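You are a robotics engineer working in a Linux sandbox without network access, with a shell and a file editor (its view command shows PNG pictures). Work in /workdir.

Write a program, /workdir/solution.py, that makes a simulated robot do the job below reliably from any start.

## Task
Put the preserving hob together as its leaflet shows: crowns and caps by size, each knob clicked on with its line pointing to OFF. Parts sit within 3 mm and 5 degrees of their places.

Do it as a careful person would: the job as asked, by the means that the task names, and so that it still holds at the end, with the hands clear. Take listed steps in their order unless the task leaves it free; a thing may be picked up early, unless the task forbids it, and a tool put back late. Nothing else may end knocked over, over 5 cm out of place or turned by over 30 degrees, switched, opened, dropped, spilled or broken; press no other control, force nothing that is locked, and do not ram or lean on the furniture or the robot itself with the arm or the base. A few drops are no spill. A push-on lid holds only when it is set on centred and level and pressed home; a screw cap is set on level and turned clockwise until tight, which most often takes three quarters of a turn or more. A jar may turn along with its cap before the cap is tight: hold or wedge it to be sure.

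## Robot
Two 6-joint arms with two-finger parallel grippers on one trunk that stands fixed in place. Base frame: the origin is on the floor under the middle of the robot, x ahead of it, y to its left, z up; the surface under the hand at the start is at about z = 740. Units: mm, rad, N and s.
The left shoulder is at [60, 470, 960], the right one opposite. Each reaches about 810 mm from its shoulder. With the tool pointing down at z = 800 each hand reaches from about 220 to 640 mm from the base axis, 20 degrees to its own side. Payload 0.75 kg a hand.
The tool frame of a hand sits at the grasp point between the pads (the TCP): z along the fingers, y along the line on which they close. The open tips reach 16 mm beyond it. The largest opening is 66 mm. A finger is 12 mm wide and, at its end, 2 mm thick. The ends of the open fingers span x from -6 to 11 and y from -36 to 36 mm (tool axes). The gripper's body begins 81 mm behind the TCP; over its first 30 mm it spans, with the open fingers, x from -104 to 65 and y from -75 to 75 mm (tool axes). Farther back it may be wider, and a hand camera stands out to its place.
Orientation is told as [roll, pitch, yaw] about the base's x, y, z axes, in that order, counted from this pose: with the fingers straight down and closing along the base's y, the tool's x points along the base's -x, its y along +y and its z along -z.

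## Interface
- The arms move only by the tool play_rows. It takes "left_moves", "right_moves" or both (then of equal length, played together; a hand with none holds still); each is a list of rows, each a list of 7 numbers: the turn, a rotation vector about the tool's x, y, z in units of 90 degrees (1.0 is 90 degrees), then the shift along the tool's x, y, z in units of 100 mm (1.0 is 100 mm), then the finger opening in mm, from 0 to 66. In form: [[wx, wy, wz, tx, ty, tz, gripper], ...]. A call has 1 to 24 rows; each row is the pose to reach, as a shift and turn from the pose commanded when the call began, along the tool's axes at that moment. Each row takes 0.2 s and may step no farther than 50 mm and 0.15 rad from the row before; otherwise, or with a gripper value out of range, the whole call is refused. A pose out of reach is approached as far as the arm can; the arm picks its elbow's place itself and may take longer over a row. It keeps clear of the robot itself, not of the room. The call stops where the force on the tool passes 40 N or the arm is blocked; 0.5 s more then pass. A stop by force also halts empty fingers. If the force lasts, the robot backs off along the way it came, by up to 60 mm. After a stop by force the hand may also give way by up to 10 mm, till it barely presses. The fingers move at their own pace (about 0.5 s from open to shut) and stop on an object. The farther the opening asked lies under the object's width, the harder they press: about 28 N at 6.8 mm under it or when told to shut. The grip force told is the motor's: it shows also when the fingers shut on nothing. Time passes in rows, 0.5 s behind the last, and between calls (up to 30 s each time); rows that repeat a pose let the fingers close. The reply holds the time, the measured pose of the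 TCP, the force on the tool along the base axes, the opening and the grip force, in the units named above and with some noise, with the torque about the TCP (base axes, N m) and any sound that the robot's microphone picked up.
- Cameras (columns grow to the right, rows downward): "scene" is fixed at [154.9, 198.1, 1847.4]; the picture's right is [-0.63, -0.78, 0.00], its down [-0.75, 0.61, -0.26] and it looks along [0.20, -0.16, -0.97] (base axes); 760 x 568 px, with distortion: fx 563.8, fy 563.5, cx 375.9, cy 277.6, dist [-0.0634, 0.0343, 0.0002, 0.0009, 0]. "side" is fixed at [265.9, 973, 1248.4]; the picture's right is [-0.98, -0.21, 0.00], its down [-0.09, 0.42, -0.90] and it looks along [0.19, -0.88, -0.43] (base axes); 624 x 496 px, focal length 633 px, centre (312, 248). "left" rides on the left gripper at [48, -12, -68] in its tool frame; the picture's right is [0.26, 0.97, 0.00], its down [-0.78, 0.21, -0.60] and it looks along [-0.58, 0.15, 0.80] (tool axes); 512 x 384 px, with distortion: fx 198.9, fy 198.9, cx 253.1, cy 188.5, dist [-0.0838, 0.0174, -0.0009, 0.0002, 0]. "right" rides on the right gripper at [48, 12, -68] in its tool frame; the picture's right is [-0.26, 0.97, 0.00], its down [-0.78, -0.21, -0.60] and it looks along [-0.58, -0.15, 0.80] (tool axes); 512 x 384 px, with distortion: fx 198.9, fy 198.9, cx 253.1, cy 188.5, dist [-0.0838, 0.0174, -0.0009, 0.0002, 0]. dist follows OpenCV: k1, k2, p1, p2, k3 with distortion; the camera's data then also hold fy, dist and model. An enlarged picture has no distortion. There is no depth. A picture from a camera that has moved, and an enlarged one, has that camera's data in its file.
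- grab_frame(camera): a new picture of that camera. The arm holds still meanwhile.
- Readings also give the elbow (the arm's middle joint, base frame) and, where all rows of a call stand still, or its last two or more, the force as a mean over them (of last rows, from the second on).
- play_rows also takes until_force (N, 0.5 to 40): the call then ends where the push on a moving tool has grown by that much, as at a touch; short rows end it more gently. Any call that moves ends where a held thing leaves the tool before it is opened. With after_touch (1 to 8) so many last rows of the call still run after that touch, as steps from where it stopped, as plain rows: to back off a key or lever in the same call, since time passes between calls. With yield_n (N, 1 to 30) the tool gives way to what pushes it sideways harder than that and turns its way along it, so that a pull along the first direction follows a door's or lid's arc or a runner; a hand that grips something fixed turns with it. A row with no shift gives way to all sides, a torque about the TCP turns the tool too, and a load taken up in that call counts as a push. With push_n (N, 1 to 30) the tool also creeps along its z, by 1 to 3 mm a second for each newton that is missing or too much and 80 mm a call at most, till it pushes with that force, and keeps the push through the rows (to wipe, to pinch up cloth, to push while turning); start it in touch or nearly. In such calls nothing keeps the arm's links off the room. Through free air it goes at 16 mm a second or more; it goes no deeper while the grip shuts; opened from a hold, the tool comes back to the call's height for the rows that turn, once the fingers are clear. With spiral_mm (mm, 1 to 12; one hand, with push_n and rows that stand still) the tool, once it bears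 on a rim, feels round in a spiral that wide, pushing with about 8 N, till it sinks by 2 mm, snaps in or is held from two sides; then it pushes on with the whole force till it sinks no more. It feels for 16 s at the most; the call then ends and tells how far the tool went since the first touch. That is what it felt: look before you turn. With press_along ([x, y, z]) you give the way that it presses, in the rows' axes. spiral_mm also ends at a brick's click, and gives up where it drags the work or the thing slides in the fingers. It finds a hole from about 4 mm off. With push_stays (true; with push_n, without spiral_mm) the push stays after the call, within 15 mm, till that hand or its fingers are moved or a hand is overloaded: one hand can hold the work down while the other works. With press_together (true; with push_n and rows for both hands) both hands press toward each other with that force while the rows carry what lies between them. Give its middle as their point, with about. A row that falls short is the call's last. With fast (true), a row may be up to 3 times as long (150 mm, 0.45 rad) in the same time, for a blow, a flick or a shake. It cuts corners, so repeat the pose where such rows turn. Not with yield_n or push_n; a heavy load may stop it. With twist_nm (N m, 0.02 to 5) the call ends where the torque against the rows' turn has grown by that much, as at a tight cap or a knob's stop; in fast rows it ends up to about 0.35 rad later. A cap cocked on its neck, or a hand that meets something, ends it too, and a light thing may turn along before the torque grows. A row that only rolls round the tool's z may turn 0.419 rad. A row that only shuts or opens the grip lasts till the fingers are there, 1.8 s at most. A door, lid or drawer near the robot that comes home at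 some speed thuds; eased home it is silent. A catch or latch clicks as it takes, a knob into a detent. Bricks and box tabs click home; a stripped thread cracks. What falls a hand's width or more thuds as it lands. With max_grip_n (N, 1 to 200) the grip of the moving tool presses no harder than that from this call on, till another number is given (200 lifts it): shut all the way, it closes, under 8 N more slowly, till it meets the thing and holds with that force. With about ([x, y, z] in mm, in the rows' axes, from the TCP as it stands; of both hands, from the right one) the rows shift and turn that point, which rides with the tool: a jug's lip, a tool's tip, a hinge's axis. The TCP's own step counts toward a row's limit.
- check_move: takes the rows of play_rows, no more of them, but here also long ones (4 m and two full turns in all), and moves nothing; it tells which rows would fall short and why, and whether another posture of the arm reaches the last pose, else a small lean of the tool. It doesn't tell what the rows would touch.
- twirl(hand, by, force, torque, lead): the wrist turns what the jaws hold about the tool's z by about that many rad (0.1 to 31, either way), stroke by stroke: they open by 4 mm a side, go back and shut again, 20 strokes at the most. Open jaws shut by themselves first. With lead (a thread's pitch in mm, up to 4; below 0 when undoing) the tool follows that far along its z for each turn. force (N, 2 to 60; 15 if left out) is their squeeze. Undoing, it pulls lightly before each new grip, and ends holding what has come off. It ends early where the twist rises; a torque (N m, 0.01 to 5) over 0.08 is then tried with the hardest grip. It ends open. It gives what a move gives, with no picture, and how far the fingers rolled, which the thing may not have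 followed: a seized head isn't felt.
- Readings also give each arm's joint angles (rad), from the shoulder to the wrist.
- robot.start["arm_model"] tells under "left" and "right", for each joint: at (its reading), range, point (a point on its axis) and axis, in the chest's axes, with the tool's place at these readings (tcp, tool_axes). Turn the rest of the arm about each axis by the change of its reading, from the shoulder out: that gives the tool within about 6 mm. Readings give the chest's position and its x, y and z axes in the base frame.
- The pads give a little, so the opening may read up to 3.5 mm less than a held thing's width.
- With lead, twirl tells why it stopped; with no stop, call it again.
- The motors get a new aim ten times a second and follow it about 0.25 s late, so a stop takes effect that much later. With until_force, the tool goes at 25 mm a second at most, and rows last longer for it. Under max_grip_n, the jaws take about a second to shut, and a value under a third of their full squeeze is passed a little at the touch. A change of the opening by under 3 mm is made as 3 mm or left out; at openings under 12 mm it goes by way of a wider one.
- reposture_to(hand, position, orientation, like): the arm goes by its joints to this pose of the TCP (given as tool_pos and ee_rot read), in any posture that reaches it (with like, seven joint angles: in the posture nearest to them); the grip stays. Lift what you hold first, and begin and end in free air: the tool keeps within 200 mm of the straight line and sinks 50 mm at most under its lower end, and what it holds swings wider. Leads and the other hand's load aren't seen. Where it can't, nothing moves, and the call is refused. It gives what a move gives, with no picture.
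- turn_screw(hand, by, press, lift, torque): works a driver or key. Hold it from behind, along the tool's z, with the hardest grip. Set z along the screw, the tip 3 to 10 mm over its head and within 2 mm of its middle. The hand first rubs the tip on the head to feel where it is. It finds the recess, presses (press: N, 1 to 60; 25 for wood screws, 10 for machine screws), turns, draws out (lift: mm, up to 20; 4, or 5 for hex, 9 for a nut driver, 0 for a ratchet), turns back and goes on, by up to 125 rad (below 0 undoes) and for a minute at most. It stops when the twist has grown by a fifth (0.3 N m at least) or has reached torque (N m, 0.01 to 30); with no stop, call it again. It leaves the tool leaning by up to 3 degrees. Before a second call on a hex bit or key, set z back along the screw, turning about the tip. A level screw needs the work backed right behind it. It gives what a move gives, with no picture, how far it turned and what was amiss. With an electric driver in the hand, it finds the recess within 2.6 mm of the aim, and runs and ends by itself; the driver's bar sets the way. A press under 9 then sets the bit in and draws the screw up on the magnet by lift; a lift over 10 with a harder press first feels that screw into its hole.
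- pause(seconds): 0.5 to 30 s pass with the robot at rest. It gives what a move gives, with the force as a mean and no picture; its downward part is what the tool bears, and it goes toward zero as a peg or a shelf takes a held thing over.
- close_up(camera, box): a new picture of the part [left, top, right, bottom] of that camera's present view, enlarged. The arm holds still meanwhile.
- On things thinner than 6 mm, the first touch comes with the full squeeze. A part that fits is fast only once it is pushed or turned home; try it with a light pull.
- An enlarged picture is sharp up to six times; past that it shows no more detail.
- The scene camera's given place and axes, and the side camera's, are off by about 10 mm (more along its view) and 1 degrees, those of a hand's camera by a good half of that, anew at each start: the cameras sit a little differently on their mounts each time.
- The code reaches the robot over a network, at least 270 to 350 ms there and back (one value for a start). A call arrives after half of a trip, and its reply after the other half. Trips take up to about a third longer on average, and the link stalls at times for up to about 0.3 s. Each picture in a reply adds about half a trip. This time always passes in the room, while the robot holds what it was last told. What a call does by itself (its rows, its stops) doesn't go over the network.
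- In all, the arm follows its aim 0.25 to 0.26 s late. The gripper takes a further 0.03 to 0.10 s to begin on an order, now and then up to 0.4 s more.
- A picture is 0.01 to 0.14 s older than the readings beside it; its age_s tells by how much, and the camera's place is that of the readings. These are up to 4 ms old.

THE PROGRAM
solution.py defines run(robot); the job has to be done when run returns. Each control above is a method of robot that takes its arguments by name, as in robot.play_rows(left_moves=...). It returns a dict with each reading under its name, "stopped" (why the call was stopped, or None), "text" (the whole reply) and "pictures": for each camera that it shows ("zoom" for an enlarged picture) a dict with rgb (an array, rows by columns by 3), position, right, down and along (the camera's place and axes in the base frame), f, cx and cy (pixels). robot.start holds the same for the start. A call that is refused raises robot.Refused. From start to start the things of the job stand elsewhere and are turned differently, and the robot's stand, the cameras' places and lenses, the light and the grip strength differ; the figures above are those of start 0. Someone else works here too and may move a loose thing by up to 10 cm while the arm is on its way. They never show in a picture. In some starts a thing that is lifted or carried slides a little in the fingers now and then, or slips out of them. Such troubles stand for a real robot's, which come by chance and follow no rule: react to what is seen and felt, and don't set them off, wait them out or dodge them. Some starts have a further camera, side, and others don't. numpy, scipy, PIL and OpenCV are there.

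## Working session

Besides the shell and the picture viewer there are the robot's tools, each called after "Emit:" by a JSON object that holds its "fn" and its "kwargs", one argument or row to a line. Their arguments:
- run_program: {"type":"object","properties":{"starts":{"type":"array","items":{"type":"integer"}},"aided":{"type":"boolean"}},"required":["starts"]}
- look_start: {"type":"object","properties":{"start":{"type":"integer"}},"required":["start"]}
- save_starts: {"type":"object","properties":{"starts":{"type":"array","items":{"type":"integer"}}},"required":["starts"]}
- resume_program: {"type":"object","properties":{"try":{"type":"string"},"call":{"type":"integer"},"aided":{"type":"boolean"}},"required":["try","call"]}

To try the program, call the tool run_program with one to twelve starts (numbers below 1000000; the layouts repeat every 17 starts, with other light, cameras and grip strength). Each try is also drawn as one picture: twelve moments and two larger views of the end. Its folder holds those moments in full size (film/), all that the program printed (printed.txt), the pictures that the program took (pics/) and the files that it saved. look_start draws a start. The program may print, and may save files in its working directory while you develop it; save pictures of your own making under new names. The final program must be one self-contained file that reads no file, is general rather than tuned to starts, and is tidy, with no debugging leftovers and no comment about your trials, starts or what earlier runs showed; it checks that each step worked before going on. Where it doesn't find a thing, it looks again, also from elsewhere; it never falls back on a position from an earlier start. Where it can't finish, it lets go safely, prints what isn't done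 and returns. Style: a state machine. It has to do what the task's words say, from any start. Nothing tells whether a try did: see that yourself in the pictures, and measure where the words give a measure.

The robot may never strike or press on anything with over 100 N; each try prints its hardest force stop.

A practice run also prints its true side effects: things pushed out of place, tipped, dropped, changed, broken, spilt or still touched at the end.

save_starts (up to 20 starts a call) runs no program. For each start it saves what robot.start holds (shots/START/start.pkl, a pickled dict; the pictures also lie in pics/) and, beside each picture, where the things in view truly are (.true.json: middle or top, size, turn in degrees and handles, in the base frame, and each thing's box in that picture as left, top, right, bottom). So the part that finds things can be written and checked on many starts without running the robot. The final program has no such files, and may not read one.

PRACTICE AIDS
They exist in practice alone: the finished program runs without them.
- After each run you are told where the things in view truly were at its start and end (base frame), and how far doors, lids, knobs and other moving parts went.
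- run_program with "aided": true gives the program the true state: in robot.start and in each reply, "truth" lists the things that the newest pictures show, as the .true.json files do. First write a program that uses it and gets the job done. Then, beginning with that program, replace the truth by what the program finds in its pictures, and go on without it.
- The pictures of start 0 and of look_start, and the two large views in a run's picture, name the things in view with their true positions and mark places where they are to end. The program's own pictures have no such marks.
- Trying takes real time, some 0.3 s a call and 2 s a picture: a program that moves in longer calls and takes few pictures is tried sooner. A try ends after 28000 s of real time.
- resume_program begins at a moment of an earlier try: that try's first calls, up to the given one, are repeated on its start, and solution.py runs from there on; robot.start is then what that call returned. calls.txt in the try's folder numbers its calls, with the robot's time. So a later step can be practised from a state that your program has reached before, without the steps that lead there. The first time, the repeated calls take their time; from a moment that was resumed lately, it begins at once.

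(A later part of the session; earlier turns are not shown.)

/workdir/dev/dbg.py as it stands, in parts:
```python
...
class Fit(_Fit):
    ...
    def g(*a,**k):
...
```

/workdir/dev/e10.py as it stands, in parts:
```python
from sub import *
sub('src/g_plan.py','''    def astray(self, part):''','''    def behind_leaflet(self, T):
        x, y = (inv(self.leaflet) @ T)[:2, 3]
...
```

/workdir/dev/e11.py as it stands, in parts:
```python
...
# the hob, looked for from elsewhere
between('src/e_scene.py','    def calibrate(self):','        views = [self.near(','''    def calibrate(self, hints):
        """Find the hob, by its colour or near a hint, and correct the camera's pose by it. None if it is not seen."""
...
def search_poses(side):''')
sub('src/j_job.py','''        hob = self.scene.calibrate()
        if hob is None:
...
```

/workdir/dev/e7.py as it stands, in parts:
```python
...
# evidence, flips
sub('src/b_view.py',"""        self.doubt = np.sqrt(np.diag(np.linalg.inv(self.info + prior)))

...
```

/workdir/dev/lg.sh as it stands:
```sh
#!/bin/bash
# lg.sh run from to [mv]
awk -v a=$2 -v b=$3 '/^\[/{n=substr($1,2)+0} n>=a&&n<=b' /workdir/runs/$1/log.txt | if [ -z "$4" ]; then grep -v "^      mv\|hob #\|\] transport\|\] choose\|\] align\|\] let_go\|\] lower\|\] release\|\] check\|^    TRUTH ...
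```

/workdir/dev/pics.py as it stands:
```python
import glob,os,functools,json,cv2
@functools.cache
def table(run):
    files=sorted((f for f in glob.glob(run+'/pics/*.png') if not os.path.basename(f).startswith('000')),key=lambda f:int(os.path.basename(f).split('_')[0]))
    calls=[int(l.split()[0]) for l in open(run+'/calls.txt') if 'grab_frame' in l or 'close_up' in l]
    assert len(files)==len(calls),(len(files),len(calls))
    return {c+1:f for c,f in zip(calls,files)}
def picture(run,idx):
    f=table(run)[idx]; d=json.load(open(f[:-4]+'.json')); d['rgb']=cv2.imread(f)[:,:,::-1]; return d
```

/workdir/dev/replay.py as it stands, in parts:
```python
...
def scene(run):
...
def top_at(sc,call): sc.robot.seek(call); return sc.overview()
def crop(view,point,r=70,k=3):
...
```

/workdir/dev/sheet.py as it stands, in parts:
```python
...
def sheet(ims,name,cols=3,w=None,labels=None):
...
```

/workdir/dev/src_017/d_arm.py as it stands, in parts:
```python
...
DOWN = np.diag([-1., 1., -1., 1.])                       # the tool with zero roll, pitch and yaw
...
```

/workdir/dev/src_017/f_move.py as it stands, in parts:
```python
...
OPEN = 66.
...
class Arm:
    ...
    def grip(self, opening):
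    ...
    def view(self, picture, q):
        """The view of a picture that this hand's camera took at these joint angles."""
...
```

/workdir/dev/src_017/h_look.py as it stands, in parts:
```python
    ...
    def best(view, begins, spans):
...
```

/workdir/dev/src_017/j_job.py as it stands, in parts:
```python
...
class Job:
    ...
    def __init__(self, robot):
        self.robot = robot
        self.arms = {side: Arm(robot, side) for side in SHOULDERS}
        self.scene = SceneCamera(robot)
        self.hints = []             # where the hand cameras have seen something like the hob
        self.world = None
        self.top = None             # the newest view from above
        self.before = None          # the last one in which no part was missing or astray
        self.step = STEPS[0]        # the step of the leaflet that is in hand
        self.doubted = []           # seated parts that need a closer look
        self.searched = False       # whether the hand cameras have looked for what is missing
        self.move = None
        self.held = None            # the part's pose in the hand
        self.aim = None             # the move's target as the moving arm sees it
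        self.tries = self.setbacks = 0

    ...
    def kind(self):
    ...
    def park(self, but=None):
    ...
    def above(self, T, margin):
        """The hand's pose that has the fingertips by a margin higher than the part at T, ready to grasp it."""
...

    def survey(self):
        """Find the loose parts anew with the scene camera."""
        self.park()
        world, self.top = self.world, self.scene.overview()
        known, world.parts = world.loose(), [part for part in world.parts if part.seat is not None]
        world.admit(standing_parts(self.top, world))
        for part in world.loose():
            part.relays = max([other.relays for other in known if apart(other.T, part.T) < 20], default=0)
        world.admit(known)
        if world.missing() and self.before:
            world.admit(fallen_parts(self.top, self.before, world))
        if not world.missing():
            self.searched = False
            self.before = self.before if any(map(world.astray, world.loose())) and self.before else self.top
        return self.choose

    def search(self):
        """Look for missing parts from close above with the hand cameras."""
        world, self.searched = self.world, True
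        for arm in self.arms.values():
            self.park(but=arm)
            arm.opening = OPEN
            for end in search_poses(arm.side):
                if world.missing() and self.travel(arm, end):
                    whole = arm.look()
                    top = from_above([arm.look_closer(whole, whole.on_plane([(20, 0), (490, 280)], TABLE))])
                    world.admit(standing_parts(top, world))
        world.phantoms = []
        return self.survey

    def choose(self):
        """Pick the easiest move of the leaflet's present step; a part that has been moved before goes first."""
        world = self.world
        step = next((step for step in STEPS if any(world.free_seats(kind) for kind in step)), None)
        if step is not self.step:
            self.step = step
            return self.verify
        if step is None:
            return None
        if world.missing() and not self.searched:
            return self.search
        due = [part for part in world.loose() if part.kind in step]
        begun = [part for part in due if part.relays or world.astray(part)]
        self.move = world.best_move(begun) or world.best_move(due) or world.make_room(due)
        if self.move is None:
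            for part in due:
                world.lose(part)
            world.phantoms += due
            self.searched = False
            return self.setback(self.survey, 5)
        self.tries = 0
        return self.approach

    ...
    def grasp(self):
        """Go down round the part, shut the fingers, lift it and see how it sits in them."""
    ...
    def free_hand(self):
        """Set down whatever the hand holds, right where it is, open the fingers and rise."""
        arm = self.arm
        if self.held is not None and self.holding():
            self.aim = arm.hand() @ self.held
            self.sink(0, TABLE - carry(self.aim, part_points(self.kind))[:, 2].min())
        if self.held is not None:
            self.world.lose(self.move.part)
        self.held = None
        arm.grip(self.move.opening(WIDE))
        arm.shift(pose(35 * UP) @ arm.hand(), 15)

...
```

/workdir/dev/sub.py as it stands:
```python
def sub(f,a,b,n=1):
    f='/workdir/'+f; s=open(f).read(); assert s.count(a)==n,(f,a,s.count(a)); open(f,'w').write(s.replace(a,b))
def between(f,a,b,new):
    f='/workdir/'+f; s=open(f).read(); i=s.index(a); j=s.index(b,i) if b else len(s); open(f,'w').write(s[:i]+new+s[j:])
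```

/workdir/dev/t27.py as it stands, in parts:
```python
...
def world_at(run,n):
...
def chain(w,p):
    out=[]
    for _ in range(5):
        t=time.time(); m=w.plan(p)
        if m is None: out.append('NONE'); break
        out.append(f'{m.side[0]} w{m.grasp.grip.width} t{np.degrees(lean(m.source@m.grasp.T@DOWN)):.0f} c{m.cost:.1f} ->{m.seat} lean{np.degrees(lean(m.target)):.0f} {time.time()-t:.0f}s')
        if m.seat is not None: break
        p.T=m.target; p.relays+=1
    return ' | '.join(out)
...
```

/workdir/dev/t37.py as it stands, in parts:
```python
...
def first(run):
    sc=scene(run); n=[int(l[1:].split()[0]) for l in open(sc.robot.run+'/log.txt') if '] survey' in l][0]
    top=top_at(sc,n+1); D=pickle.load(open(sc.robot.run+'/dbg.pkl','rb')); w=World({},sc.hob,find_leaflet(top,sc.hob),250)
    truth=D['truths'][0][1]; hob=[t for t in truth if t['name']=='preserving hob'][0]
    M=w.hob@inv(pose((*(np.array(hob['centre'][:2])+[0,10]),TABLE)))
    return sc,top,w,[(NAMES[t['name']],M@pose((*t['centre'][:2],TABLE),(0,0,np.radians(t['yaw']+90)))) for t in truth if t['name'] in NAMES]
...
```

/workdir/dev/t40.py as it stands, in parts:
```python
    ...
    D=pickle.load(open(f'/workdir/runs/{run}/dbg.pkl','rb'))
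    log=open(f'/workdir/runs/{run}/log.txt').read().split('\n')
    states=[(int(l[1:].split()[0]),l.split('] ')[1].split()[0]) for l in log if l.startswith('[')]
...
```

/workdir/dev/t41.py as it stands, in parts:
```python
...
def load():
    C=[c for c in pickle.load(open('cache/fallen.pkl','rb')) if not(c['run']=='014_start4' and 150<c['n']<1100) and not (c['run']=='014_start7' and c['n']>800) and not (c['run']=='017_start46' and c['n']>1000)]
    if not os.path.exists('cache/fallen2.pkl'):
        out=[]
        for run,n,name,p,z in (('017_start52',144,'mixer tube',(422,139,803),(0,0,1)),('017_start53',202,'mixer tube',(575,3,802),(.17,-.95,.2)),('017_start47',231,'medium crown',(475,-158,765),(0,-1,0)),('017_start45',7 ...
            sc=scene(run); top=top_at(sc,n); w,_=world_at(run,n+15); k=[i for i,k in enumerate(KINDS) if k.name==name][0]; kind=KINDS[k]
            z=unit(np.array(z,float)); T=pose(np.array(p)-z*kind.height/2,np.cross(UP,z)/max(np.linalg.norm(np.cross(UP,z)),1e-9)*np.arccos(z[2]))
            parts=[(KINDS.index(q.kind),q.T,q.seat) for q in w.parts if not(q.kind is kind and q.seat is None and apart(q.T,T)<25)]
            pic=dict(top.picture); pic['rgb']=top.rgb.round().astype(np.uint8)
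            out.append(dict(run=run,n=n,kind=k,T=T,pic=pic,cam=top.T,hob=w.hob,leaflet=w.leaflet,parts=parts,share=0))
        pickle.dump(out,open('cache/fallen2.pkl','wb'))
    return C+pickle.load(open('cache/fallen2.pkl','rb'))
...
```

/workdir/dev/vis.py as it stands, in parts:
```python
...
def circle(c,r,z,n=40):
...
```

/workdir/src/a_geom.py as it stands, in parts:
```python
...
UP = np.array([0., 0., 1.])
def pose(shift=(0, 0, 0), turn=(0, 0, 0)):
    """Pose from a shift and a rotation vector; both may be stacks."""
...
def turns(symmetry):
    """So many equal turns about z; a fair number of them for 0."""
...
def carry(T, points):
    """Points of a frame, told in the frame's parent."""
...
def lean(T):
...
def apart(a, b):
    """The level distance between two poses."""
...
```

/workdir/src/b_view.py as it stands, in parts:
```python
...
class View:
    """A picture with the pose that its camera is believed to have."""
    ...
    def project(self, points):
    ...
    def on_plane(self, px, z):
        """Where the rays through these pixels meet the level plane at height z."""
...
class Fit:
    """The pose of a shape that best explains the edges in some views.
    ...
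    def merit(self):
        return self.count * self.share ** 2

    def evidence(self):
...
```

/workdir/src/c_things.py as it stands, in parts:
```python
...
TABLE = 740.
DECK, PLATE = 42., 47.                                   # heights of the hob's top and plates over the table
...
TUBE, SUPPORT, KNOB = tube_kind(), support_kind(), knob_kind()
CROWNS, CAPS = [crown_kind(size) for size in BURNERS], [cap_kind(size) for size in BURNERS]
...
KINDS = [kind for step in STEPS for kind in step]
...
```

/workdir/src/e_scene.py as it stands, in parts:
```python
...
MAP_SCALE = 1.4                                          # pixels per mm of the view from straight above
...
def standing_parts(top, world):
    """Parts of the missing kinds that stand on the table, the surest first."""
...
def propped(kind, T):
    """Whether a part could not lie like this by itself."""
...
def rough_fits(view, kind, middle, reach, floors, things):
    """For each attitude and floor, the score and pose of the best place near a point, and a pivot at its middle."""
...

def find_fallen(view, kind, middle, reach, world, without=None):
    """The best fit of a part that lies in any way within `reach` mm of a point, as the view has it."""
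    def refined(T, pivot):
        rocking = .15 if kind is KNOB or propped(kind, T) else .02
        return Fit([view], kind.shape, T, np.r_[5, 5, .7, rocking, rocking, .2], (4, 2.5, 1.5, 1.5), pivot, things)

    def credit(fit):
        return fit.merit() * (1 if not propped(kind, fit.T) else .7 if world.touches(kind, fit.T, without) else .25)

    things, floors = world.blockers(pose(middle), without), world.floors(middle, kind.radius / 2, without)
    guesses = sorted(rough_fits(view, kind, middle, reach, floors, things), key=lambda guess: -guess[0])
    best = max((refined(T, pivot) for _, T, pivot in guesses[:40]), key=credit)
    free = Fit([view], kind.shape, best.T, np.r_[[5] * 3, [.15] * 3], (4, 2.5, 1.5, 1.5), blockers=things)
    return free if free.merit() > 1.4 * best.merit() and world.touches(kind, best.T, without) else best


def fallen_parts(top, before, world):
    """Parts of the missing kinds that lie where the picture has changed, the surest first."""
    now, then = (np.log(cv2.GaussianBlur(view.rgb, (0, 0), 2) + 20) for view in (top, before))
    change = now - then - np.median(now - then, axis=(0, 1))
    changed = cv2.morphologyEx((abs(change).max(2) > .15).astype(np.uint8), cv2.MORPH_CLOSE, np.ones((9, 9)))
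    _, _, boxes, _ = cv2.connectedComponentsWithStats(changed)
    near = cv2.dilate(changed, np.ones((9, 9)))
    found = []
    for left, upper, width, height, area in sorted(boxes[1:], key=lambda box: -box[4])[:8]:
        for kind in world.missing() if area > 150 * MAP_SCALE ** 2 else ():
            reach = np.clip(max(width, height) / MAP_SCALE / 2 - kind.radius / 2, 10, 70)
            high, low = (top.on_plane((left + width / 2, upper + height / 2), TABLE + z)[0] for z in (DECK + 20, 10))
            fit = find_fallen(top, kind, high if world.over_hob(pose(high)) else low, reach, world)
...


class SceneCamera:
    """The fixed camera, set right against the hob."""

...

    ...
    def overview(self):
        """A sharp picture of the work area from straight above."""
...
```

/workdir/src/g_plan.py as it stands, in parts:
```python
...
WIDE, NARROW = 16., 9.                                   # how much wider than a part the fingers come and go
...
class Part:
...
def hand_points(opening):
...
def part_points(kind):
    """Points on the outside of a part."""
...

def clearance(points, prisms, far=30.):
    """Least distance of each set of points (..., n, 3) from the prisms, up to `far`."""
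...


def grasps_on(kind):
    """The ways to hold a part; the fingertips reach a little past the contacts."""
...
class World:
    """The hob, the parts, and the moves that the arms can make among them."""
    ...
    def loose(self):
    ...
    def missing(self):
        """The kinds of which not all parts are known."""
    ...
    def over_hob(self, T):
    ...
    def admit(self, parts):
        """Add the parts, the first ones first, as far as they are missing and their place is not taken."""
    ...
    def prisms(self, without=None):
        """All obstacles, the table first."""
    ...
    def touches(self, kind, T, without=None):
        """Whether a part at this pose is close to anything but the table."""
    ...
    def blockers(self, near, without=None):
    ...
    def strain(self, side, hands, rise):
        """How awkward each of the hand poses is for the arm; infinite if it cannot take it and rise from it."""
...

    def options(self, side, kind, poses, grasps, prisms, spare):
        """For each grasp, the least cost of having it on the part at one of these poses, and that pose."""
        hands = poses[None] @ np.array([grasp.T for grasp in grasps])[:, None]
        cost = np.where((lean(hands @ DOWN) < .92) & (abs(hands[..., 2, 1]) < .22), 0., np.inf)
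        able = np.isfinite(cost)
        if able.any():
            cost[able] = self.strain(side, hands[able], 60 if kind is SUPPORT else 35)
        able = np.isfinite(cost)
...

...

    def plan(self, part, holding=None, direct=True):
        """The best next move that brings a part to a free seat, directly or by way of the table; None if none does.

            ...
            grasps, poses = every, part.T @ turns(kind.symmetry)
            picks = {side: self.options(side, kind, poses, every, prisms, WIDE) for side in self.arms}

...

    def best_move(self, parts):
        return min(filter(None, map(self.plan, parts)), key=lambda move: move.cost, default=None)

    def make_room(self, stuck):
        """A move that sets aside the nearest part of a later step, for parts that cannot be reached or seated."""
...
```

```bash
cd /workdir/dev; python3 - <<'EOF'
from sub import *
sub('src/e_scene.py','''    return free if free.merit() > 1.4 * best.merit() and world.touches(kind, best.T, without) else best
''','''    possible = world.touches(kind, best.T, without) and carry(free.T, free.points)[:, 2].min(initial=np.inf) > TABLE
    return free if possible and free.merit() > 1.4 * best.merit() else best
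''')
sub('src/b_view.py','''        return self.count * self.share ** 2
''','''        """How much of the picture the fit explains, and how fully; points that crowd together count once."""
        cells = np.vstack([view.project(carry(self.T, point)) // 3 for view, point, *_ in self.matches])
        return len(np.unique(cells[self.good], axis=0)) ** 3 / max(len(np.unique(cells, axis=0)), 20) ** 2
''')
sub('src/e_scene.py',"carry(free.T, free.points)[:, 2].min(initial=np.inf) > TABLE","bottom_of(kind, free.T) > TABLE - 4")
sub('src/g_plan.py','''def clearance(''','''def bottom_of(kind, T):
    return carry(T, np.vstack([piece.corners for piece in kind.shape]))[:, 2].min()


def clearance(''')
sub('src/j_job.py',"TABLE - carry(self.aim, part_points(self.kind))[:, 2].min())","TABLE - bottom_of(self.kind, self.aim))")
EOF
python3 t41.py | tail -22; cat t33.py | head -40
```

```text
4 014_start1 189 mixer tube true lean 88 d 8.6 ang 5 share 0.94 n 154 lean 83 t 0.9
9 014_start2 125 mixer tube true lean 88 d 8.7 ang 5 share 0.91 n 150 lean 84 t 0.9
12 014_start3 178 mixer tube true lean 88 d 10.3 ang 5 share 0.93 n 153 lean 82 t 0.9
29 016_start31 262 mixer tube true lean 178 d 14.9 ang 16 share 0.69 n 73 lean 18 t 1.7
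44 016_start37 69 mixer tube true lean 88 d 8.1 ang 6 share 0.91 n 131 lean 82 t 1.0
74 017_start47 311 small crown true lean 180 d 9.3 ang 0 share 0.74 n 102 lean 0 t 0.9
86 017_start52 144 mixer tube true lean 0 d 10.5 ang 0 share 0.73 n 82 lean 0 t 1.0
87 017_start53 202 mixer tube true lean 78 d 8.7 ang 12 share 0.88 n 99 lean 90 t 1.7
88 017_start47 231 medium crown true lean 90 d 3.6 ang 24 share 0.61 n 99 lean 114 t 1.0
89 017_start45 794 pan support true lean 25 d 21.8 ang 8 share 1.00 n 432 lean 23 t 4.9
90 017_start46 921 knob true lean 90 d 12.3 ang 11 share 0.73 n 43 lean 88 t 2.3
91 017_start46 1112 knob true lean 90 d 11.5 ang 6 share 0.65 n 51 lean 94 t 2.2
bad 12 of 92 flips 9 {'mixer tube': np.float64(1.0), 'large crown': np.float64(1.1), 'small crown': np.float64(1.0), 'medium crown': np.float64(1.0), 'large cap': np.float64(0.9), 'small cap': np.float64(0.8), 'medium cap': np.float64(1.0), 'pan support': np.float64(8.3), 'knob': np.float64(2.2)}
import os; os.environ['OMP_NUM_THREADS']='1'; os.environ['OPENBLAS_NUM_THREADS']='1'
from t27 import *
import multiprocessing as mp
cv2.setNumThreads(1)
if len(sys.argv)>1: exec(open(sys.argv[1]).read())
NAME={k.name:k for k in KINDS}
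def cases(run):
    D=pickle.load(open('/workdir/runs/'+run+'/dbg.pkl','rb')); out=[]
    for i,r in enumerate(D['fits']):
        if r['tag']!='held' or r['good'].mean()<.7: continue
        m=[m for m in D['moves'] if m['n']<=r['n']][-1]
        if m['state'][0]=='transport': out.append((run,i))
    return out
def one(c):
    run,i=c; D=pickle.load(open('/workdir/runs/'+run+'/dbg.pkl','rb')); r=D['fits'][i]; w,_=world_at(run,r['n'])
    m=[m for m in D['moves'] if m['n']<=r['n']][-1]; kind=NAME[r['shape']]
    a=FakeArm(run,r,m['w']); hand=r['views'][-1][2]; true=inv(hand)@r['T']
    things=[(p.kind.shape,p.T) for p in w.parts if (p.kind is not kind or p.seat is not None) and apart(p.T,hand)<260]+[(HOB,w.hob)]
    res=[]
    for d in (pose(),pose((0,0,-3)),pose((0,0,-5)),pose((0,0,-8)),spin(1,.12),spin(1,-.12),pose((3,0,0)),pose((-3,0,0))):
        f,_=see_held(a,kind,d@true,things); e=twist(inv(r['T'])@f.T); res.append((np.linalg.norm(e[:3]),np.degrees(np.linalg.norm(e[3:5])),f.share))
    return kind.name.split()[-1],c,np.array(res)
if __name__=='__main__':
    runs=[r for r in sorted(os.listdir('/workdir/runs')) if r[:3] in('015','016') and r!='015_start31']
    C=[c for r in runs for c in cases(r)]; C=C[::3]
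    with mp.Pool(8) as P: R=P.map(one,C)
    for k in sorted({r[0] for r in R}):
        A=np.array([r[2] for r in R if r[0]==k]); print(k,len(A),'bad',((A[...,0]>2)|(A[...,1]>4)).sum(0),'median',np.median(A[...,0],0).round(1))
    run='016_start37'; D=pickle.load(open('/workdir/runs/'+run+'/dbg.pkl','rb')); p=D['fits'][167]; r=D['fits'][168]; held=inv(p['views'][-1][2])@p['T']
    f,v=see_held(FakeArm(run,r,10.9),KNOB,held,[]); print(f.share,f.x,f.T[2,3]-740)
```

```bash
cd /workdir/dev; python3 - <<'EOF'
from sub import *
between('src/e_scene.py','def find_fallen(','def fallen_parts(','''def find_fallen(view, kind, middle, reach, world, without=None):
    """The best fit of a part that lies in any way within `reach` mm of a point, as the view has it."""
    things, floors = world.blockers(pose(middle), without), world.floors(middle, kind.radius / 2, without)
    spans, fits = (4, 2.5, 1.5, 1.5), []
    for _, T, pivot in sorted(rough_fits(view, kind, middle, reach, floors, things), key=lambda guess: -guess[0])[:40]:
        rocking = .15 if kind is KNOB or propped(kind, T) else .02
        fit = Fit([view], kind.shape, T, np.r_[5, 5, .7, rocking, rocking, .2], spans, pivot, things)
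        credit = 1 if not propped(kind, T) else .7 if world.touches(kind, fit.T, without) else .25
        fits.append((credit * fit.merit(), fit))
    _, best = max(fits, key=lambda entry: entry[0])
    free = Fit([view], kind.shape, best.T, np.r_[[5] * 3, [.15] * 3], spans, blockers=things)
    possible = world.touches(kind, best.T, without) and bottom_of(kind, free.T) > TABLE - 4
    return free if possible and free.merit() > 1.4 * best.merit() else best


''')
between('src/e_scene.py','def fallen_parts(','class SceneCamera','''def changes(top, before):
    """The pixels that differ between two views from above."""
    now, then = (np.log(cv2.GaussianBlur(view.rgb, (0, 0), 2) + 20) for view in (top, before))
    return abs(now - then - np.median(now - then, axis=(0, 1))).max(2) > .15


def fallen_parts(top, traces, world):
    """Parts of the missing kinds that lie where the picture has changed and shows edges, the surest first."""
    traces = cv2.morphologyEx(traces.astype(np.uint8), cv2.MORPH_CLOSE, np.ones((9, 9)))
    count, labels, boxes, _ = cv2.connectedComponentsWithStats(traces)
    edgy = np.hypot(*np.gradient(np.log(cv2.GaussianBlur(top.rgb, (0, 0), 1).sum(2) + 60))) > .03
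    edges = np.bincount(labels[edgy & (traces > 0)], minlength=count)
    near = cv2.dilate(traces, np.ones((9, 9)))
    found = []
    for left, upper, width, height, _ in boxes[[i for i in np.argsort(-edges)[:5] if edges[i] > 100]]:
        for kind in world.missing():
            reach = np.clip(max(width, height) / MAP_SCALE / 2 - kind.radius / 2, 15, 70)
            high, low = (top.on_plane((left + width / 2, upper + height / 2), TABLE + z)[0] for z in (DECK + 20, 10))
            fit = find_fallen(top, kind, high if world.over_hob(pose(high)) else low, reach, world)
            column, row = np.clip(top.project(carry(fit.T, fit.points)), 0, top.size - 1).astype(int).T
            if fit.share > .35 and near[row, column].mean() > .6:
                found.append((fit.merit(), Part(kind, fit.T)))
    return [part for _, part in sorted(found, key=lambda entry: -entry[0])]


''')
sub('src/j_job.py','''        self.before = None          # the last one in which no part was missing or astray
''','''        self.progress = 0           # how far the job had got in it
        self.traces = False         # where it has changed since a part went astray
''')
between('src/j_job.py','    def survey(self):','    def search(self):','''    def survey(self):
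        """Find the loose parts anew with the scene camera: those that stand, then those that have fallen."""
        self.park()
        world, before, self.top = self.world, self.top, self.scene.overview()
        known, world.parts = world.loose(), [part for part in world.parts if part.seat is not None]
        world.admit(standing_parts(self.top, world))
        for part in world.loose():
            part.relays = max([other.relays for other in known if apart(other.T, part.T) < 20], default=0)
        last, self.progress = self.progress, 2 * len(world.parts) - len(world.loose())
        if not world.missing():
            self.traces = self.searched = False
        elif before and self.progress <= last:
            self.traces = self.traces | changes(self.top, before)
        world.admit(known)
        if world.missing() and np.any(self.traces):
            world.admit(fallen_parts(self.top, self.traces, world))
        return self.choose

''')
EOF
python3 t41.py | tail -12
cat > t46.py <<'EOF'
# replay the survey logic over a run's surveys
import os; os.environ['OMP_NUM_THREADS']='1'; os.environ['OPENBLAS_NUM_THREADS']='1'
from replay import *
import multiprocessing as mp, lib
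cv2.setNumThreads(1)
C=[c for c in pickle.load(open('cache/fallen.pkl','rb'))+pickle.load(open('cache/fallen2.pkl','rb')) if c['run']>'015']
def one(c):
    run=c['run']; log=open(f'/workdir/runs/{run}/log.txt').read().split('\n')
    surveys=[int(l[1:].split()[0]) for l in log if l.startswith('[') and '] survey' in l]
    sc=scene(run); s=[n for n in surveys if n<c['n']][-1]; before=top_at(sc,s)
    w=World({},c['hob'],c['leaflet'],250); w.parts=[Part(KINDS[k],T,s) for k,T,s in c['parts']]
    top=View(c['pic'],c['cam']); kind=KINDS[c['kind']]; t=time.time()
    tr=changes(top,before)
    P=fallen_parts(top,tr,w); m=lambda T:carry(T,[kind.height/2*UP])[0]
    return run,c['n'],kind.name,len(w.missing()),[(p.kind.name if p.kind is not kind else '',round(np.linalg.norm((m(p.T)-m(c['T']))[:2]))) for p in P],round(time.time()-t)
if __name__=='__main__':
    with mp.Pool(2) as P:
        for r in P.imap(one,C):
            if len(r[4])!=1 or r[4][0][1]>6 or r[-1]>10: print(r,flush=True)
EOF
python3 t46.py
```

```text
29 016_start31 262 mixer tube true lean 178 d 14.9 ang 16 share 0.69 n 73 lean 18 t 2.1
74 017_start47 311 small crown true lean 180 d 9.3 ang 0 share 0.74 n 102 lean 0 t 1.2
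86 017_start52 144 mixer tube true lean 0 d 10.5 ang 0 share 0.73 n 82 lean 0 t 1.3
87 017_start53 202 mixer tube true lean 78 d 8.7 ang 12 share 0.88 n 99 lean 90 t 2.3
88 017_start47 231 medium crown true lean 90 d 3.6 ang 24 share 0.61 n 99 lean 114 t 1.3
89 017_start45 794 pan support true lean 25 d 21.8 ang 8 share 1.00 n 432 lean 23 t 6.3
90 017_start46 921 knob true lean 90 d 12.3 ang 11 share 0.73 n 43 lean 88 t 2.9
91 017_start46 1112 knob true lean 90 d 11.5 ang 6 share 0.65 n 51 lean 94 t 2.9
bad 8 of 92 flips 9 {'mixer tube': np.float64(1.3), 'large crown': np.float64(1.4), 'small crown': np.float64(1.3), 'medium crown': np.float64(1.3), 'large cap': np.float64(1.2), 'small cap': np.float64(1.1), 'medium cap': np.float64(1.3), 'pan support': np.float64(10.4), 'knob': np.float64(2.7)}
('016_start31', 262, 'mixer tube', 1, [], 0)
('016_start31', 292, 'mixer tube', 1, [], 0)
('016_start34', 175, 'mixer tube', 1, [], 2)
('016_start39', 366, 'small crown', 1, [], 0)
('017_start43', 541, 'medium crown', 1, [], 3)
('017_start43', 625, 'medium crown', 1, [('', 6), ('', 274)], 5)
('017_start44', 807, 'pan support', 1, [('', 0)], 28)
('017_start46', 1483, 'knob', 1, [], 0)
('017_start47', 311, 'small crown', 2, [('', 2), ('medium crown', 5)], 3)
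('017_start47', 354, 'small crown', 2, [('', 3), ('medium crown', 5), ('', 180)], 7)
('017_start49', 640, 'pan support', 1, [('', 1)], 17)
('017_start51', 288, 'medium crown', 1, [('', 7)], 1)
('017_start51', 838, 'pan support', 1, [], 0)
('017_start52', 144, 'mixer tube', 2, [('', 11)], 3)
('017_start53', 202, 'mixer tube', 1, [('', 7)], 2)
('017_start45', 794, 'pan support', 1, [('', 21)], 7)
('017_start46', 921, 'knob', 1, [('', 12)], 10)
('017_start46', 1112, 'knob', 1, [], 0)
```

```bash
cd /workdir/dev; cat > t47.py <<'EOF'
from t46 import *
ims=[];lab=[]
for run,n in (('016_start34',175),('017_start43',541),('016_start39',366),('017_start51',838),('016_start31',262),('016_start31',292)):
    c=[c for c in C if c['run']==run and c['n']==n][0]; log=open(f'/workdir/runs/{run}/log.txt').read().split('\n')
    surveys=[int(l[1:].split()[0]) for l in log if l.startswith('[') and '] survey' in l]
    sc=scene(run); s=[m for m in surveys if m<n][-1]; before=top_at(sc,s); top=View(c['pic'],c['cam']); p=c['T'][:3,3]
    ims+=[crop(before,p,90,2),crop(top,p,90,2)]; lab+=[f'{run} {s}',f'{n}']
sheet(ims,'a',4,360,lab)
EOF
python3 t47.py
```

```text
(no output)
```

View /workdir/v/a.png

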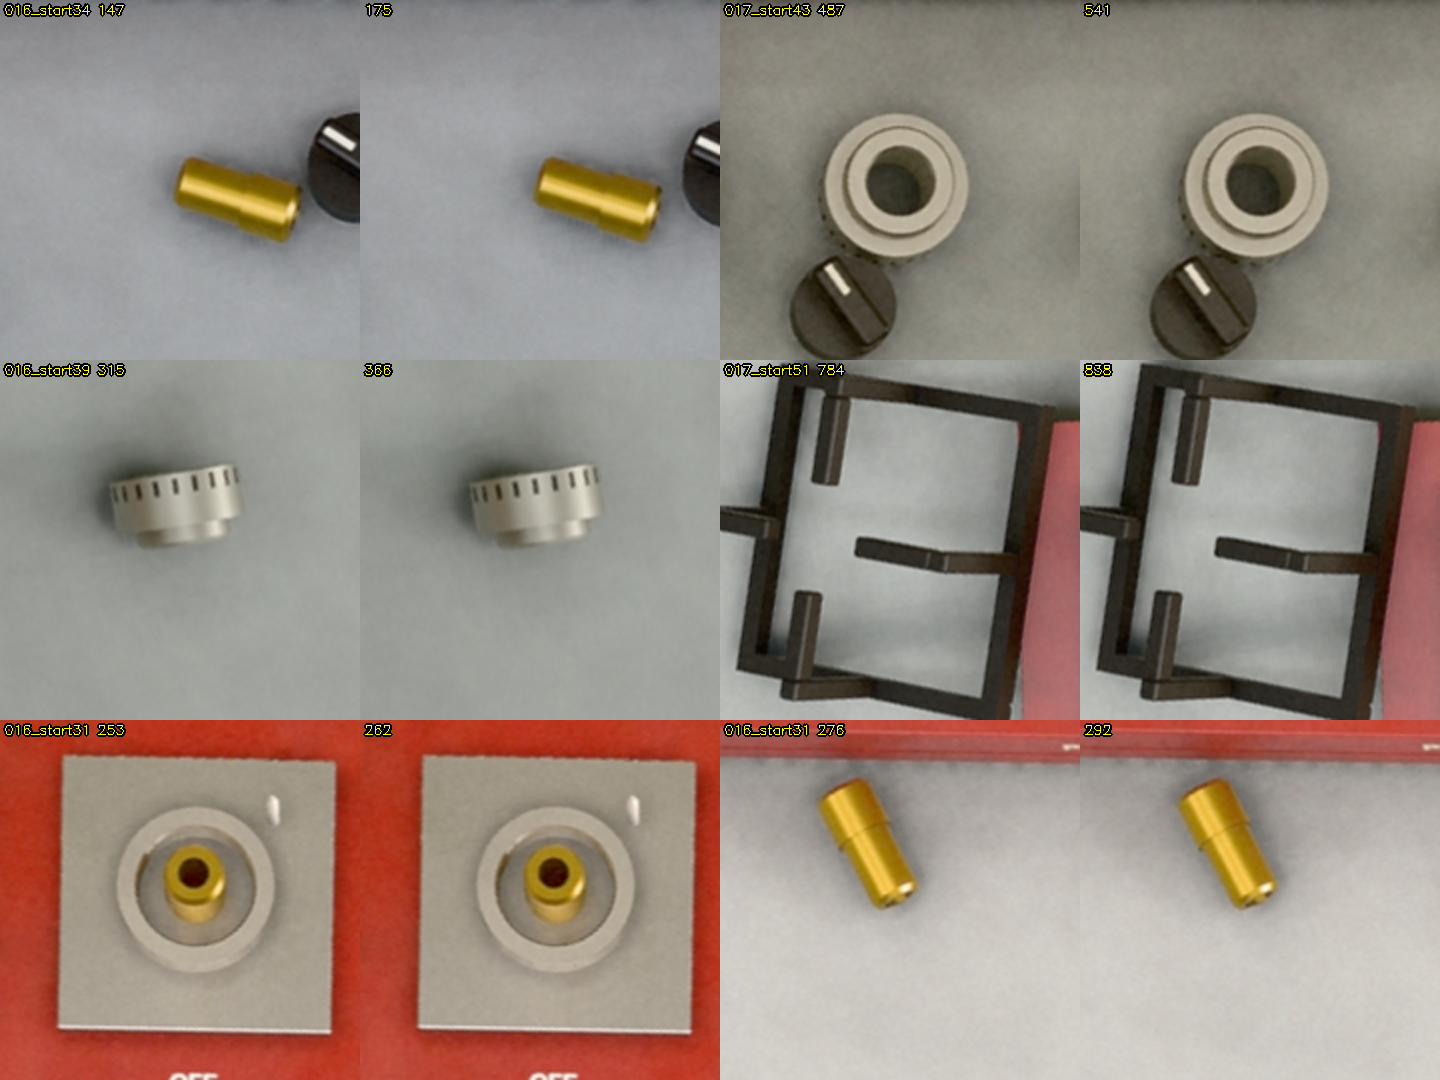

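```bash
cd /workdir/dev; python3 - <<'EOF'
from sub import *
between('src/e_scene.py','def fallen_parts(','        for kind in world.missing():\n            reach','''def fallen_parts(top, traces, world):
    """Parts of the missing kinds that lie where the picture has changed and shows edges, the surest first."""
    edges = np.hypot(*np.gradient(np.log(cv2.GaussianBlur(top.rgb, (0, 0), 1).sum(2) + 60))) > .03
    near = cv2.dilate((edges & traces).astype(np.uint8), np.ones((13, 13)))
    found = []
    for left, upper, width, height, area in sorted(cv2.connectedComponentsWithStats(near)[2][1:],
                                                   key=lambda box: -box[4])[:6]:
''')
sub('src/e_scene.py',"        for kind in world.missing():\n            reach","        for kind in world.missing() if area > 400 * MAP_SCALE ** 2 else ():\n            reach")
sub('src/j_job.py','''        if not world.missing():
            self.traces = self.searched = False
        elif before and self.progress <= last:
            self.traces = self.traces | changes(self.top, before)
        world.admit(known)
        if world.missing() and np.any(self.traces):
''','''        self.searched &= bool(world.missing())
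        if before and self.progress <= last:
            self.traces = self.traces | changes(self.top, before)
        world.admit(known)
        if world.missing():
''')
sub('src/j_job.py',"# where it has changed since a part went astray","# where it has changed while the job got no further")
EOF
python3 t46.py
```

```text
('016_start31', 262, 'mixer tube', 1, [], 0)
('016_start31', 292, 'mixer tube', 1, [], 0)
('016_start34', 175, 'mixer tube', 1, [], 2)
('016_start39', 366, 'small crown', 1, [], 0)
('016_start39', 404, 'small crown', 1, [('', 7)], 1)
('017_start42', 359, 'large crown', 1, [('', 0), ('', 0)], 4)
('017_start43', 541, 'medium crown', 1, [('', 219)], 8)
('017_start43', 625, 'medium crown', 1, [('', 6), ('', 87), ('', 305)], 6)
('017_start44', 441, 'small crown', 1, [], 2)
('017_start44', 807, 'pan support', 1, [('', 0)], 52)
('017_start46', 1483, 'knob', 1, [], 0)
('017_start47', 311, 'small crown', 2, [('', 7), ('medium crown', 6)], 2)
('017_start47', 354, 'small crown', 2, [('', 3), ('medium crown', 5), ('', 188)], 7)
('017_start49', 298, 'large crown', 1, [('', 0), ('', 0)], 3)
('017_start49', 640, 'pan support', 1, [('', 1)], 19)
('017_start50', 296, 'large crown', 1, [('', 2), ('', 1)], 5)
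('017_start51', 838, 'pan support', 1, [], 0)
('017_start52', 144, 'mixer tube', 2, [('', 10), ('large crown', 24)], 3)
('017_start53', 202, 'mixer tube', 1, [('', 7)], 2)
('017_start45', 794, 'pan support', 1, [('', 21)], 7)
('017_start46', 921, 'knob', 1, [('', 12)], 12)
('017_start46', 1112, 'knob', 1, [], 0)
```

```bash
cd /workdir/dev; cat > t48.py <<'EOF'
from t27 import *
R=pickle.load(open('cache/fallen_res.pkl','rb'))
def why(w,p):
    kind=p.kind; prisms=w.prisms(p); G=grasps_on(kind); poses=p.T@turns(kind.symmetry)
    hands=poses[None]@np.array([g.T for g in G])[:,None]
    for side in w.arms:
        ok=(lean(hands@DOWN)<.92); H=hands[ok]; gi=ok.nonzero()[0]
        st=w.strain(side,H,60 if kind is SUPPORT else 35); op=np.minimum([g.grip.width+WIDE for g in G],OPEN)[gi]
        room=clearance(carry(H,hand_points(op)),prisms); ax=abs(H[:,2,1])
        f=np.isfinite(st); print(' ',side,'n',len(H),'reach',f.sum(),'axis ok',(f&(ax<.22)).sum(),'best room axis<.22',room[f&(ax<.22)].max(initial=-1).round(1),'axis<.5',room[f&(ax<.5)].max(initial=-1).round(1),'min axis',ax[f].min(initial=9).round(2))
if __name__=='__main__':
  for run,n,i in (('017_start53',213,87),('017_start45',803,89),('017_start47',240,88),('017_start46',930,90),('017_start46',1120,91),('017_start52',150,86)):
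    w,D=world_at(run,n); T=R[i][-1]; kind={87:TUBE,86:TUBE,89:SUPPORT,88:CROWNS[2],90:KNOB,91:KNOB}[i]
    old=[p for p in w.parts if p.kind is kind and p.seat is None and apart(p.T,T)<25]; w.parts=[p for p in w.parts if p not in old]
    p=Part(kind,T); w.parts.append(p); print(run,kind.name,T[:3,3],T[:3,2],[ (o.T[:3,3],o.T[:3,2]) for o in old]); why(w,p); print('  ',chain(w,p))
EOF
python3 t48.py; ./lg.sh 017_start53 195 260 | head -40
```

```text
017_start53 mixer tube [576.17  18.53 797.45] [ 0.17 -0.98  0.  ] [(array([576.16,  18.52, 797.44]), array([ 0.17, -0.98,  0.  ]))]
  left n 248 reach 18 axis ok 1 best room axis<.22 0.0 axis<.5 0.0 min axis 0.0
  right n 248 reach 19 axis ok 2 best room axis<.22 0.0 axis<.5 0.0 min axis 0.0
   NONE
017_start45 pan support [711.66 336.87 771.47] [0.18 0.34 0.92] [(array([712.31, 337.83, 766.54]), array([0.18, 0.34, 0.92]))]
  left n 31 reach 4 axis ok 0 best room axis<.22 -1.0 axis<.5 30.0 min axis 0.38
  right n 31 reach 0 axis ok 0 best room axis<.22 -1.0 axis<.5 -1.0 min axis 9.0
   NONE
017_start47 medium crown [ 475.41 -172.92  772.98] [ 0.02  0.91 -0.4 ] []
  left n 68 reach 0 axis ok 0 best room axis<.22 -1.0 axis<.5 -1.0 min axis 9.0
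  right n 68 reach 38 axis ok 16 best room axis<.22 12.6 axis<.5 12.6 min axis 0.02
   r w50.0 t4 c11.4 ->None lean90 1s | r w50.0 t40 c6.6 ->0 lean0 0s
017_start46 knob [395.16 -47.92 757.61] [0.47 0.88 0.04] []
  left n 19 reach 7 axis ok 5 best room axis<.22 3.1 axis<.5 3.1 min axis 0.02
  right n 19 reach 13 axis ok 9 best room axis<.22 5.0 axis<.5 5.0 min axis 0.02
   r w27 t9 c23.9 ->None lean90 5s | r w36 t46 c20.4 ->None lean0 6s | r w12 t0 c0.3 ->2 lean0 0s
017_start46 knob [397.73 -50.23 758.76] [ 0.38  0.92 -0.06] []
  left n 17 reach 5 axis ok 3 best room axis<.22 11.5 axis<.5 11.5 min axis 0.05
  right n 17 reach 10 axis ok 6 best room axis<.22 13.4 axis<.5 13.4 min axis 0.05
   r w36 t5 c21.2 ->None lean90 6s | r w36 t45 c21.1 ->None lean0 5s | l w12 t23 c2.2 ->1 lean0 0s
017_start52 mixer tube [425.96 148.57 781.99] [-0.  0.  1.] []
  left n 1080 reach 828 axis ok 828 best room axis<.22 30.0 axis<.5 30.0 min axis 0.0
  right n 1080 reach 47 axis ok 47 best room axis<.22 23.9 axis<.5 23.9 min axis 0.0
   l w21 t0 c0.5 ->0 lean0 1s
[200 282s 192r] mishap 
 SETBACK 1 in mishap -> let_go
[202 285s 193r] survey 
 fallen? mixer tube [581.7 -1. 802. ] 22 share 0.89 n 100 at [576.2 18.5 797.4] lean 90
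 fallen? mixer tube [336.8 386.4 750. ] 19 share 0.04 n 5 at [327.1 412.1 742.6] lean 19
 loose 13 seated 2
 SETBACK 6 in choose -> survey
[213 291s 210r] survey 
 fallen? mixer tube [336.5 386.8 750. ] 19 share 0.03 n 5 at [327. 411.9 742.6] lean 20
 fallen? mixer tube [581.7 -1. 802. ] 22 share 0.88 n 98 at [576.2 18.5 797.4] lean 90
 loose 12 seated 2
[222 291s 222r] search 
```

```bash
cd /workdir/dev; python3 - <<'EOF'
from sub import *
sub('src/g_plan.py','''    def options(self, side, kind, poses, grasps, prisms, spare):
        """For each grasp, the least cost of having it on the part at one of these poses, and that pose."""
        hands = poses[None] @ np.array([grasp.T for grasp in grasps])[:, None]
        cost = np.where((lean(hands @ DOWN) < .92) & (abs(hands[..., 2, 1]) < .22), 0., np.inf)
''','''    def options(self, side, kind, poses, grasps, prisms, spare, bold=False):
        """For each grasp, the least cost of having it on the part at one of these poses, and that pose.

        A bold grasp may be askew, and its fingertips may come down on what the part lies on."""
        hands = pose(7 * bold * UP) @ poses[None] @ np.array([grasp.T for grasp in grasps])[:, None]
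        askew = abs(hands[..., 2, 1])
        cost = np.where((lean(hands @ DOWN) < .92) & (askew < (.55 if bold else .22)), 10 * bold * askew, np.inf)
''')
sub('src/g_plan.py',"            cost[able] = self.strain(","            cost[able] += self.strain(")
sub('src/g_plan.py',"def plan(self, part, holding=None, direct=True):","def plan(self, part, holding=None, direct=True, bold=False):")
sub('src/g_plan.py',"picks = {side: self.options(side, kind, poses, every, prisms, WIDE) for side in self.arms}","picks = {side: self.options(side, kind, poses, every, prisms, WIDE, bold) for side in self.arms}")
sub('src/g_plan.py','''    def best_move(self, parts):
        return min(filter(None, map(self.plan, parts)), key=lambda move: move.cost, default=None)
''','''    def best_move(self, parts, bold=False):
        moves = [self.plan(part, bold=bold) for part in parts]
        return min(filter(None, moves), key=lambda move: move.cost, default=None)
''')
sub('src/j_job.py',"        self.move = world.best_move(begun) or world.best_move(due) or world.make_room(due)\n","        self.move = (world.best_move(begun) or world.best_move(due) or world.make_room(due)\n                     or world.best_move(due, bold=True))\n")
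sub('src/e_scene.py','''        for kind in world.missing() if area > 400 * MAP_SCALE ** 2 else ():
            reach = np.clip(max(width, height) / MAP_SCALE / 2 - kind.radius / 2, 15, 70)
''','''        size = max(width, height) / MAP_SCALE
        for kind in [kind for kind in world.missing() if size > max(kind.radius, 25)]:
            reach = np.clip((size - kind.radius) / 2, 15, 70)
''')
sub('src/e_scene.py','''    for left, upper, width, height, area in sorted(cv2.connectedComponentsWithStats(near)[2][1:],
                                                   key=lambda box: -box[4])[:6]:
''','''    boxes = cv2.connectedComponentsWithStats(near)[2][1:]
    for left, upper, width, height, _ in sorted(boxes, key=lambda box: -box[4])[:6]:
''')
sub('dev/t27.py',"m=w.plan(p)\n","m=w.plan(p) or w.plan(p,bold=True)\n")
EOF
python3 t48.py | grep -v "^  left\|^  right"
cat > t49.py <<'EOF'
from t46 import *
ims=[];lab=[]
for run,n in (('017_start44',441),('016_start39',404),('017_start47',311)):
    c=[c for c in C if c['run']==run and c['n']==n][0]; log=open(f'/workdir/runs/{run}/log.txt').read().split('\n')
    surveys=[int(l[1:].split()[0]) for l in log if l.startswith('[') and '] survey' in l]
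    sc=scene(run); s=[m for m in surveys if m<n][-1]; before=top_at(sc,s); top=View(c['pic'],c['cam']); p=c['T'][:3,3]
    w=World({},c['hob'],c['leaflet'],250); w.parts=[Part(KINDS[k],T,s) for k,T,s in c['parts']]
    tr=changes(top,before); edges = np.hypot(*np.gradient(np.log(cv2.GaussianBlur(top.rgb, (0, 0), 1).sum(2) + 60))) > .03
    near = cv2.dilate((edges & tr).astype(np.uint8), np.ones((13, 13)))
    v=View(dict(c['pic'],rgb=np.dstack([tr*120,near*120,edges*255])),c['cam'])
    ims+=[crop(top,p,90,2),crop(v,p,90,2)]; lab+=[f'{run} {s}',f'{n}']
sheet(ims,'a',4,360,lab)
EOF
python3 t49.py
```

```text
017_start53 mixer tube [576.17  18.53 797.45] [ 0.17 -0.98  0.  ] [(array([576.16,  18.52, 797.44]), array([ 0.17, -0.98,  0.  ]))]
   r w21 t48 c15.3 ->1 lean0 10s
017_start45 pan support [711.66 336.87 771.47] [0.18 0.34 0.92] [(array([712.31, 337.83, 766.54]), array([0.18, 0.34, 0.92]))]
   l w7 t37 c17.7 ->None lean0 2s | r w7 t45 c7.2 ->2 lean0 0s
017_start47 medium crown [ 475.41 -172.92  772.98] [ 0.02  0.91 -0.4 ] []
   r w50.0 t4 c11.4 ->None lean90 2s | r w50.0 t40 c6.6 ->0 lean0 0s
017_start46 knob [395.16 -47.92 757.61] [0.47 0.88 0.04] []
   r w27 t9 c23.9 ->None lean90 5s | r w36 t46 c20.4 ->None lean0 5s | r w12 t0 c0.3 ->2 lean0 0s
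017_start46 knob [397.73 -50.23 758.76] [ 0.38  0.92 -0.06] []
   r w36 t5 c21.2 ->None lean90 5s | r w36 t45 c21.1 ->None lean0 5s | l w12 t23 c2.2 ->1 lean0 0s
017_start52 mixer tube [425.96 148.57 781.99] [-0.  0.  1.] []
   l w21 t0 c0.5 ->0 lean0 1s
```

View /workdir/v/a.png

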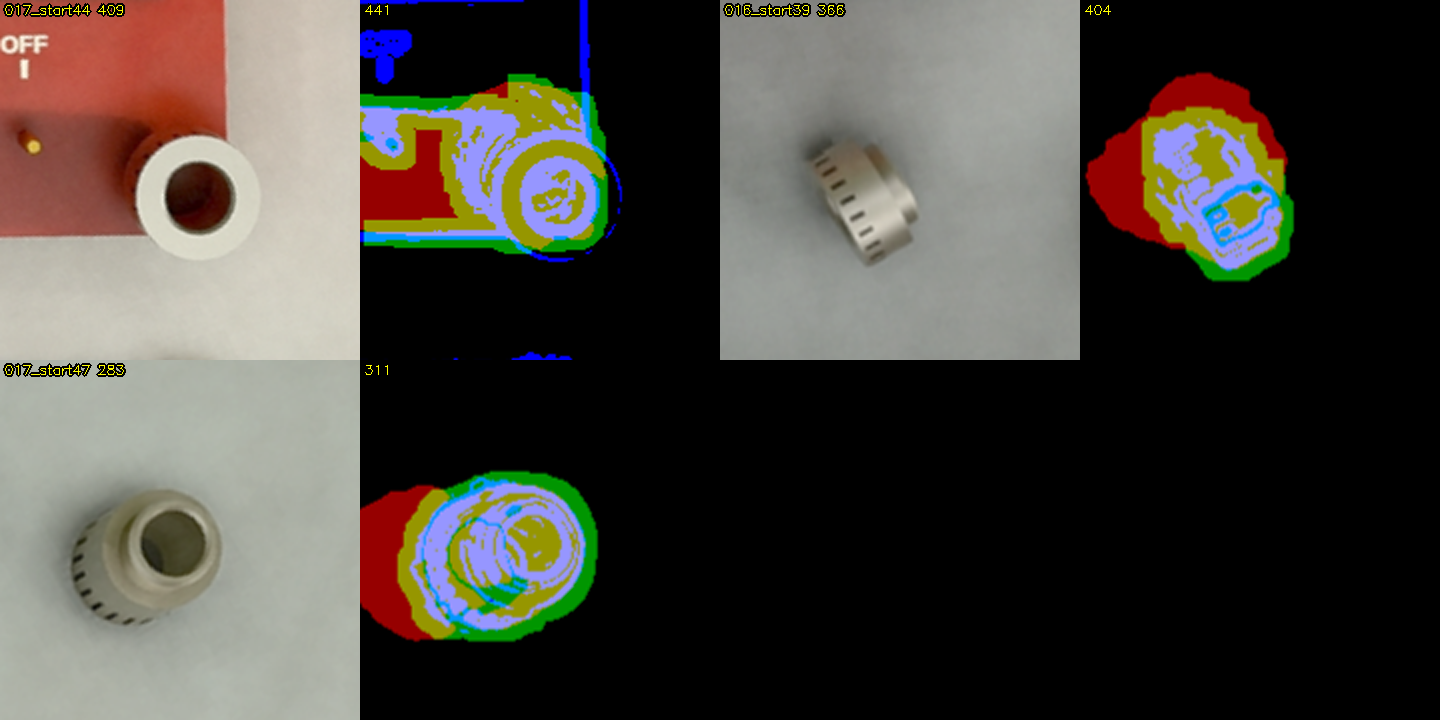

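```bash
cd /workdir/dev; python3 - <<'EOF'
from sub import *
between('src/e_scene.py','def fallen_parts(','class SceneCamera','''def fallen_parts(top, traces, world):
    """Parts of the missing kinds that lie where the picture has changed and shows edges, the surest first."""
    edges = np.hypot(*np.gradient(np.log(cv2.GaussianBlur(top.rgb, (0, 0), 1).sum(2) + 60))) > .03
    marks = (edges & traces).astype(np.float32)
    near = cv2.dilate(marks, np.ones((13, 13)))
    found = []
    for kind in world.missing():
        size = max(kind.radius, 18) * MAP_SCALE
        density = cv2.GaussianBlur(marks, (0, 0), .8 * size)
        for _ in range(5):
            _, peak, _, px = cv2.minMaxLoc(density)
            if peak < .04:
                break
            cv2.circle(density, px, int(1.5 * size) + 20, 0, -1)
            high, low = (top.on_plane(px, TABLE + z)[0] for z in (DECK + 20, 10))
            fit = find_fallen(top, kind, high if world.over_hob(pose(high)) else low, 20 + kind.radius / 3, world)
            column, row = np.clip(top.project(carry(fit.T, fit.points)), 0, top.size - 1).astype(int).T
            if fit.share > .35 and near[row, column].mean() > .6:
                found.append((fit.merit(), Part(kind, fit.T)))
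    return [part for _, part in sorted(found, key=lambda entry: -entry[0])]


''')
EOF
sed -i 's/if len(r\[4\])!=1 or r\[4\]\[0\]\[1\]>6 or r\[-1\]>10/if not r[4] or r[4][0][0] or r[4][0][1]>6 or r[-1]>10/' t46.py; python3 t46.py
```

```text
('016_start31', 262, 'mixer tube', 1, [], 0)
('016_start31', 292, 'mixer tube', 1, [], 0)
('016_start34', 175, 'mixer tube', 1, [], 7)
('016_start38', 861, 'knob', 1, [('', 1), ('', 0), ('', 7)], 11)
('016_start38', 894, 'knob', 1, [('', 1), ('', 6)], 16)
('016_start38', 933, 'knob', 1, [('', 0), ('', 14), ('', 13), ('', 8)], 20)
('016_start39', 366, 'small crown', 1, [], 0)
('017_start43', 541, 'medium crown', 1, [], 5)
('017_start43', 625, 'medium crown', 1, [('', 6), ('', 247), ('', 341), ('', 79), ('', 252)], 13)
('017_start44', 807, 'pan support', 1, [('', 0)], 88)
('017_start46', 521, 'medium cap', 1, [('', 1), ('', 17)], 11)
('017_start46', 1483, 'knob', 1, [], 0)
('017_start47', 311, 'small crown', 2, [('', 7), ('medium crown', 6), ('', 19), ('', 9), ('', 20)], 13)
('017_start47', 354, 'small crown', 2, [('', 3), ('medium crown', 8), ('', 188), ('', 14), ('', 3), ('medium crown', 29), ('', 7), ('medium crown', 13)], 23)
('017_start48', 672, 'pan support', 1, [('', 0)], 31)
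('017_start49', 640, 'pan support', 1, [('', 1)], 26)
('017_start50', 296, 'large crown', 1, [('', 1), ('', 4)], 12)
('017_start51', 245, 'medium crown', 1, [('', 1), ('', 1), ('', 24), ('', 15)], 11)
('017_start51', 838, 'pan support', 1, [], 1)
('017_start52', 144, 'mixer tube', 2, [('', 11), ('large crown', 29), ('', 16)], 6)
('017_start53', 202, 'mixer tube', 1, [('', 7), ('', 20), ('', 10)], 7)
('017_start45', 794, 'pan support', 1, [('', 21)], 15)
('017_start46', 921, 'knob', 1, [('', 12), ('', 15), ('', 16), ('', 6)], 27)
('017_start46', 1112, 'knob', 1, [], 0)
```

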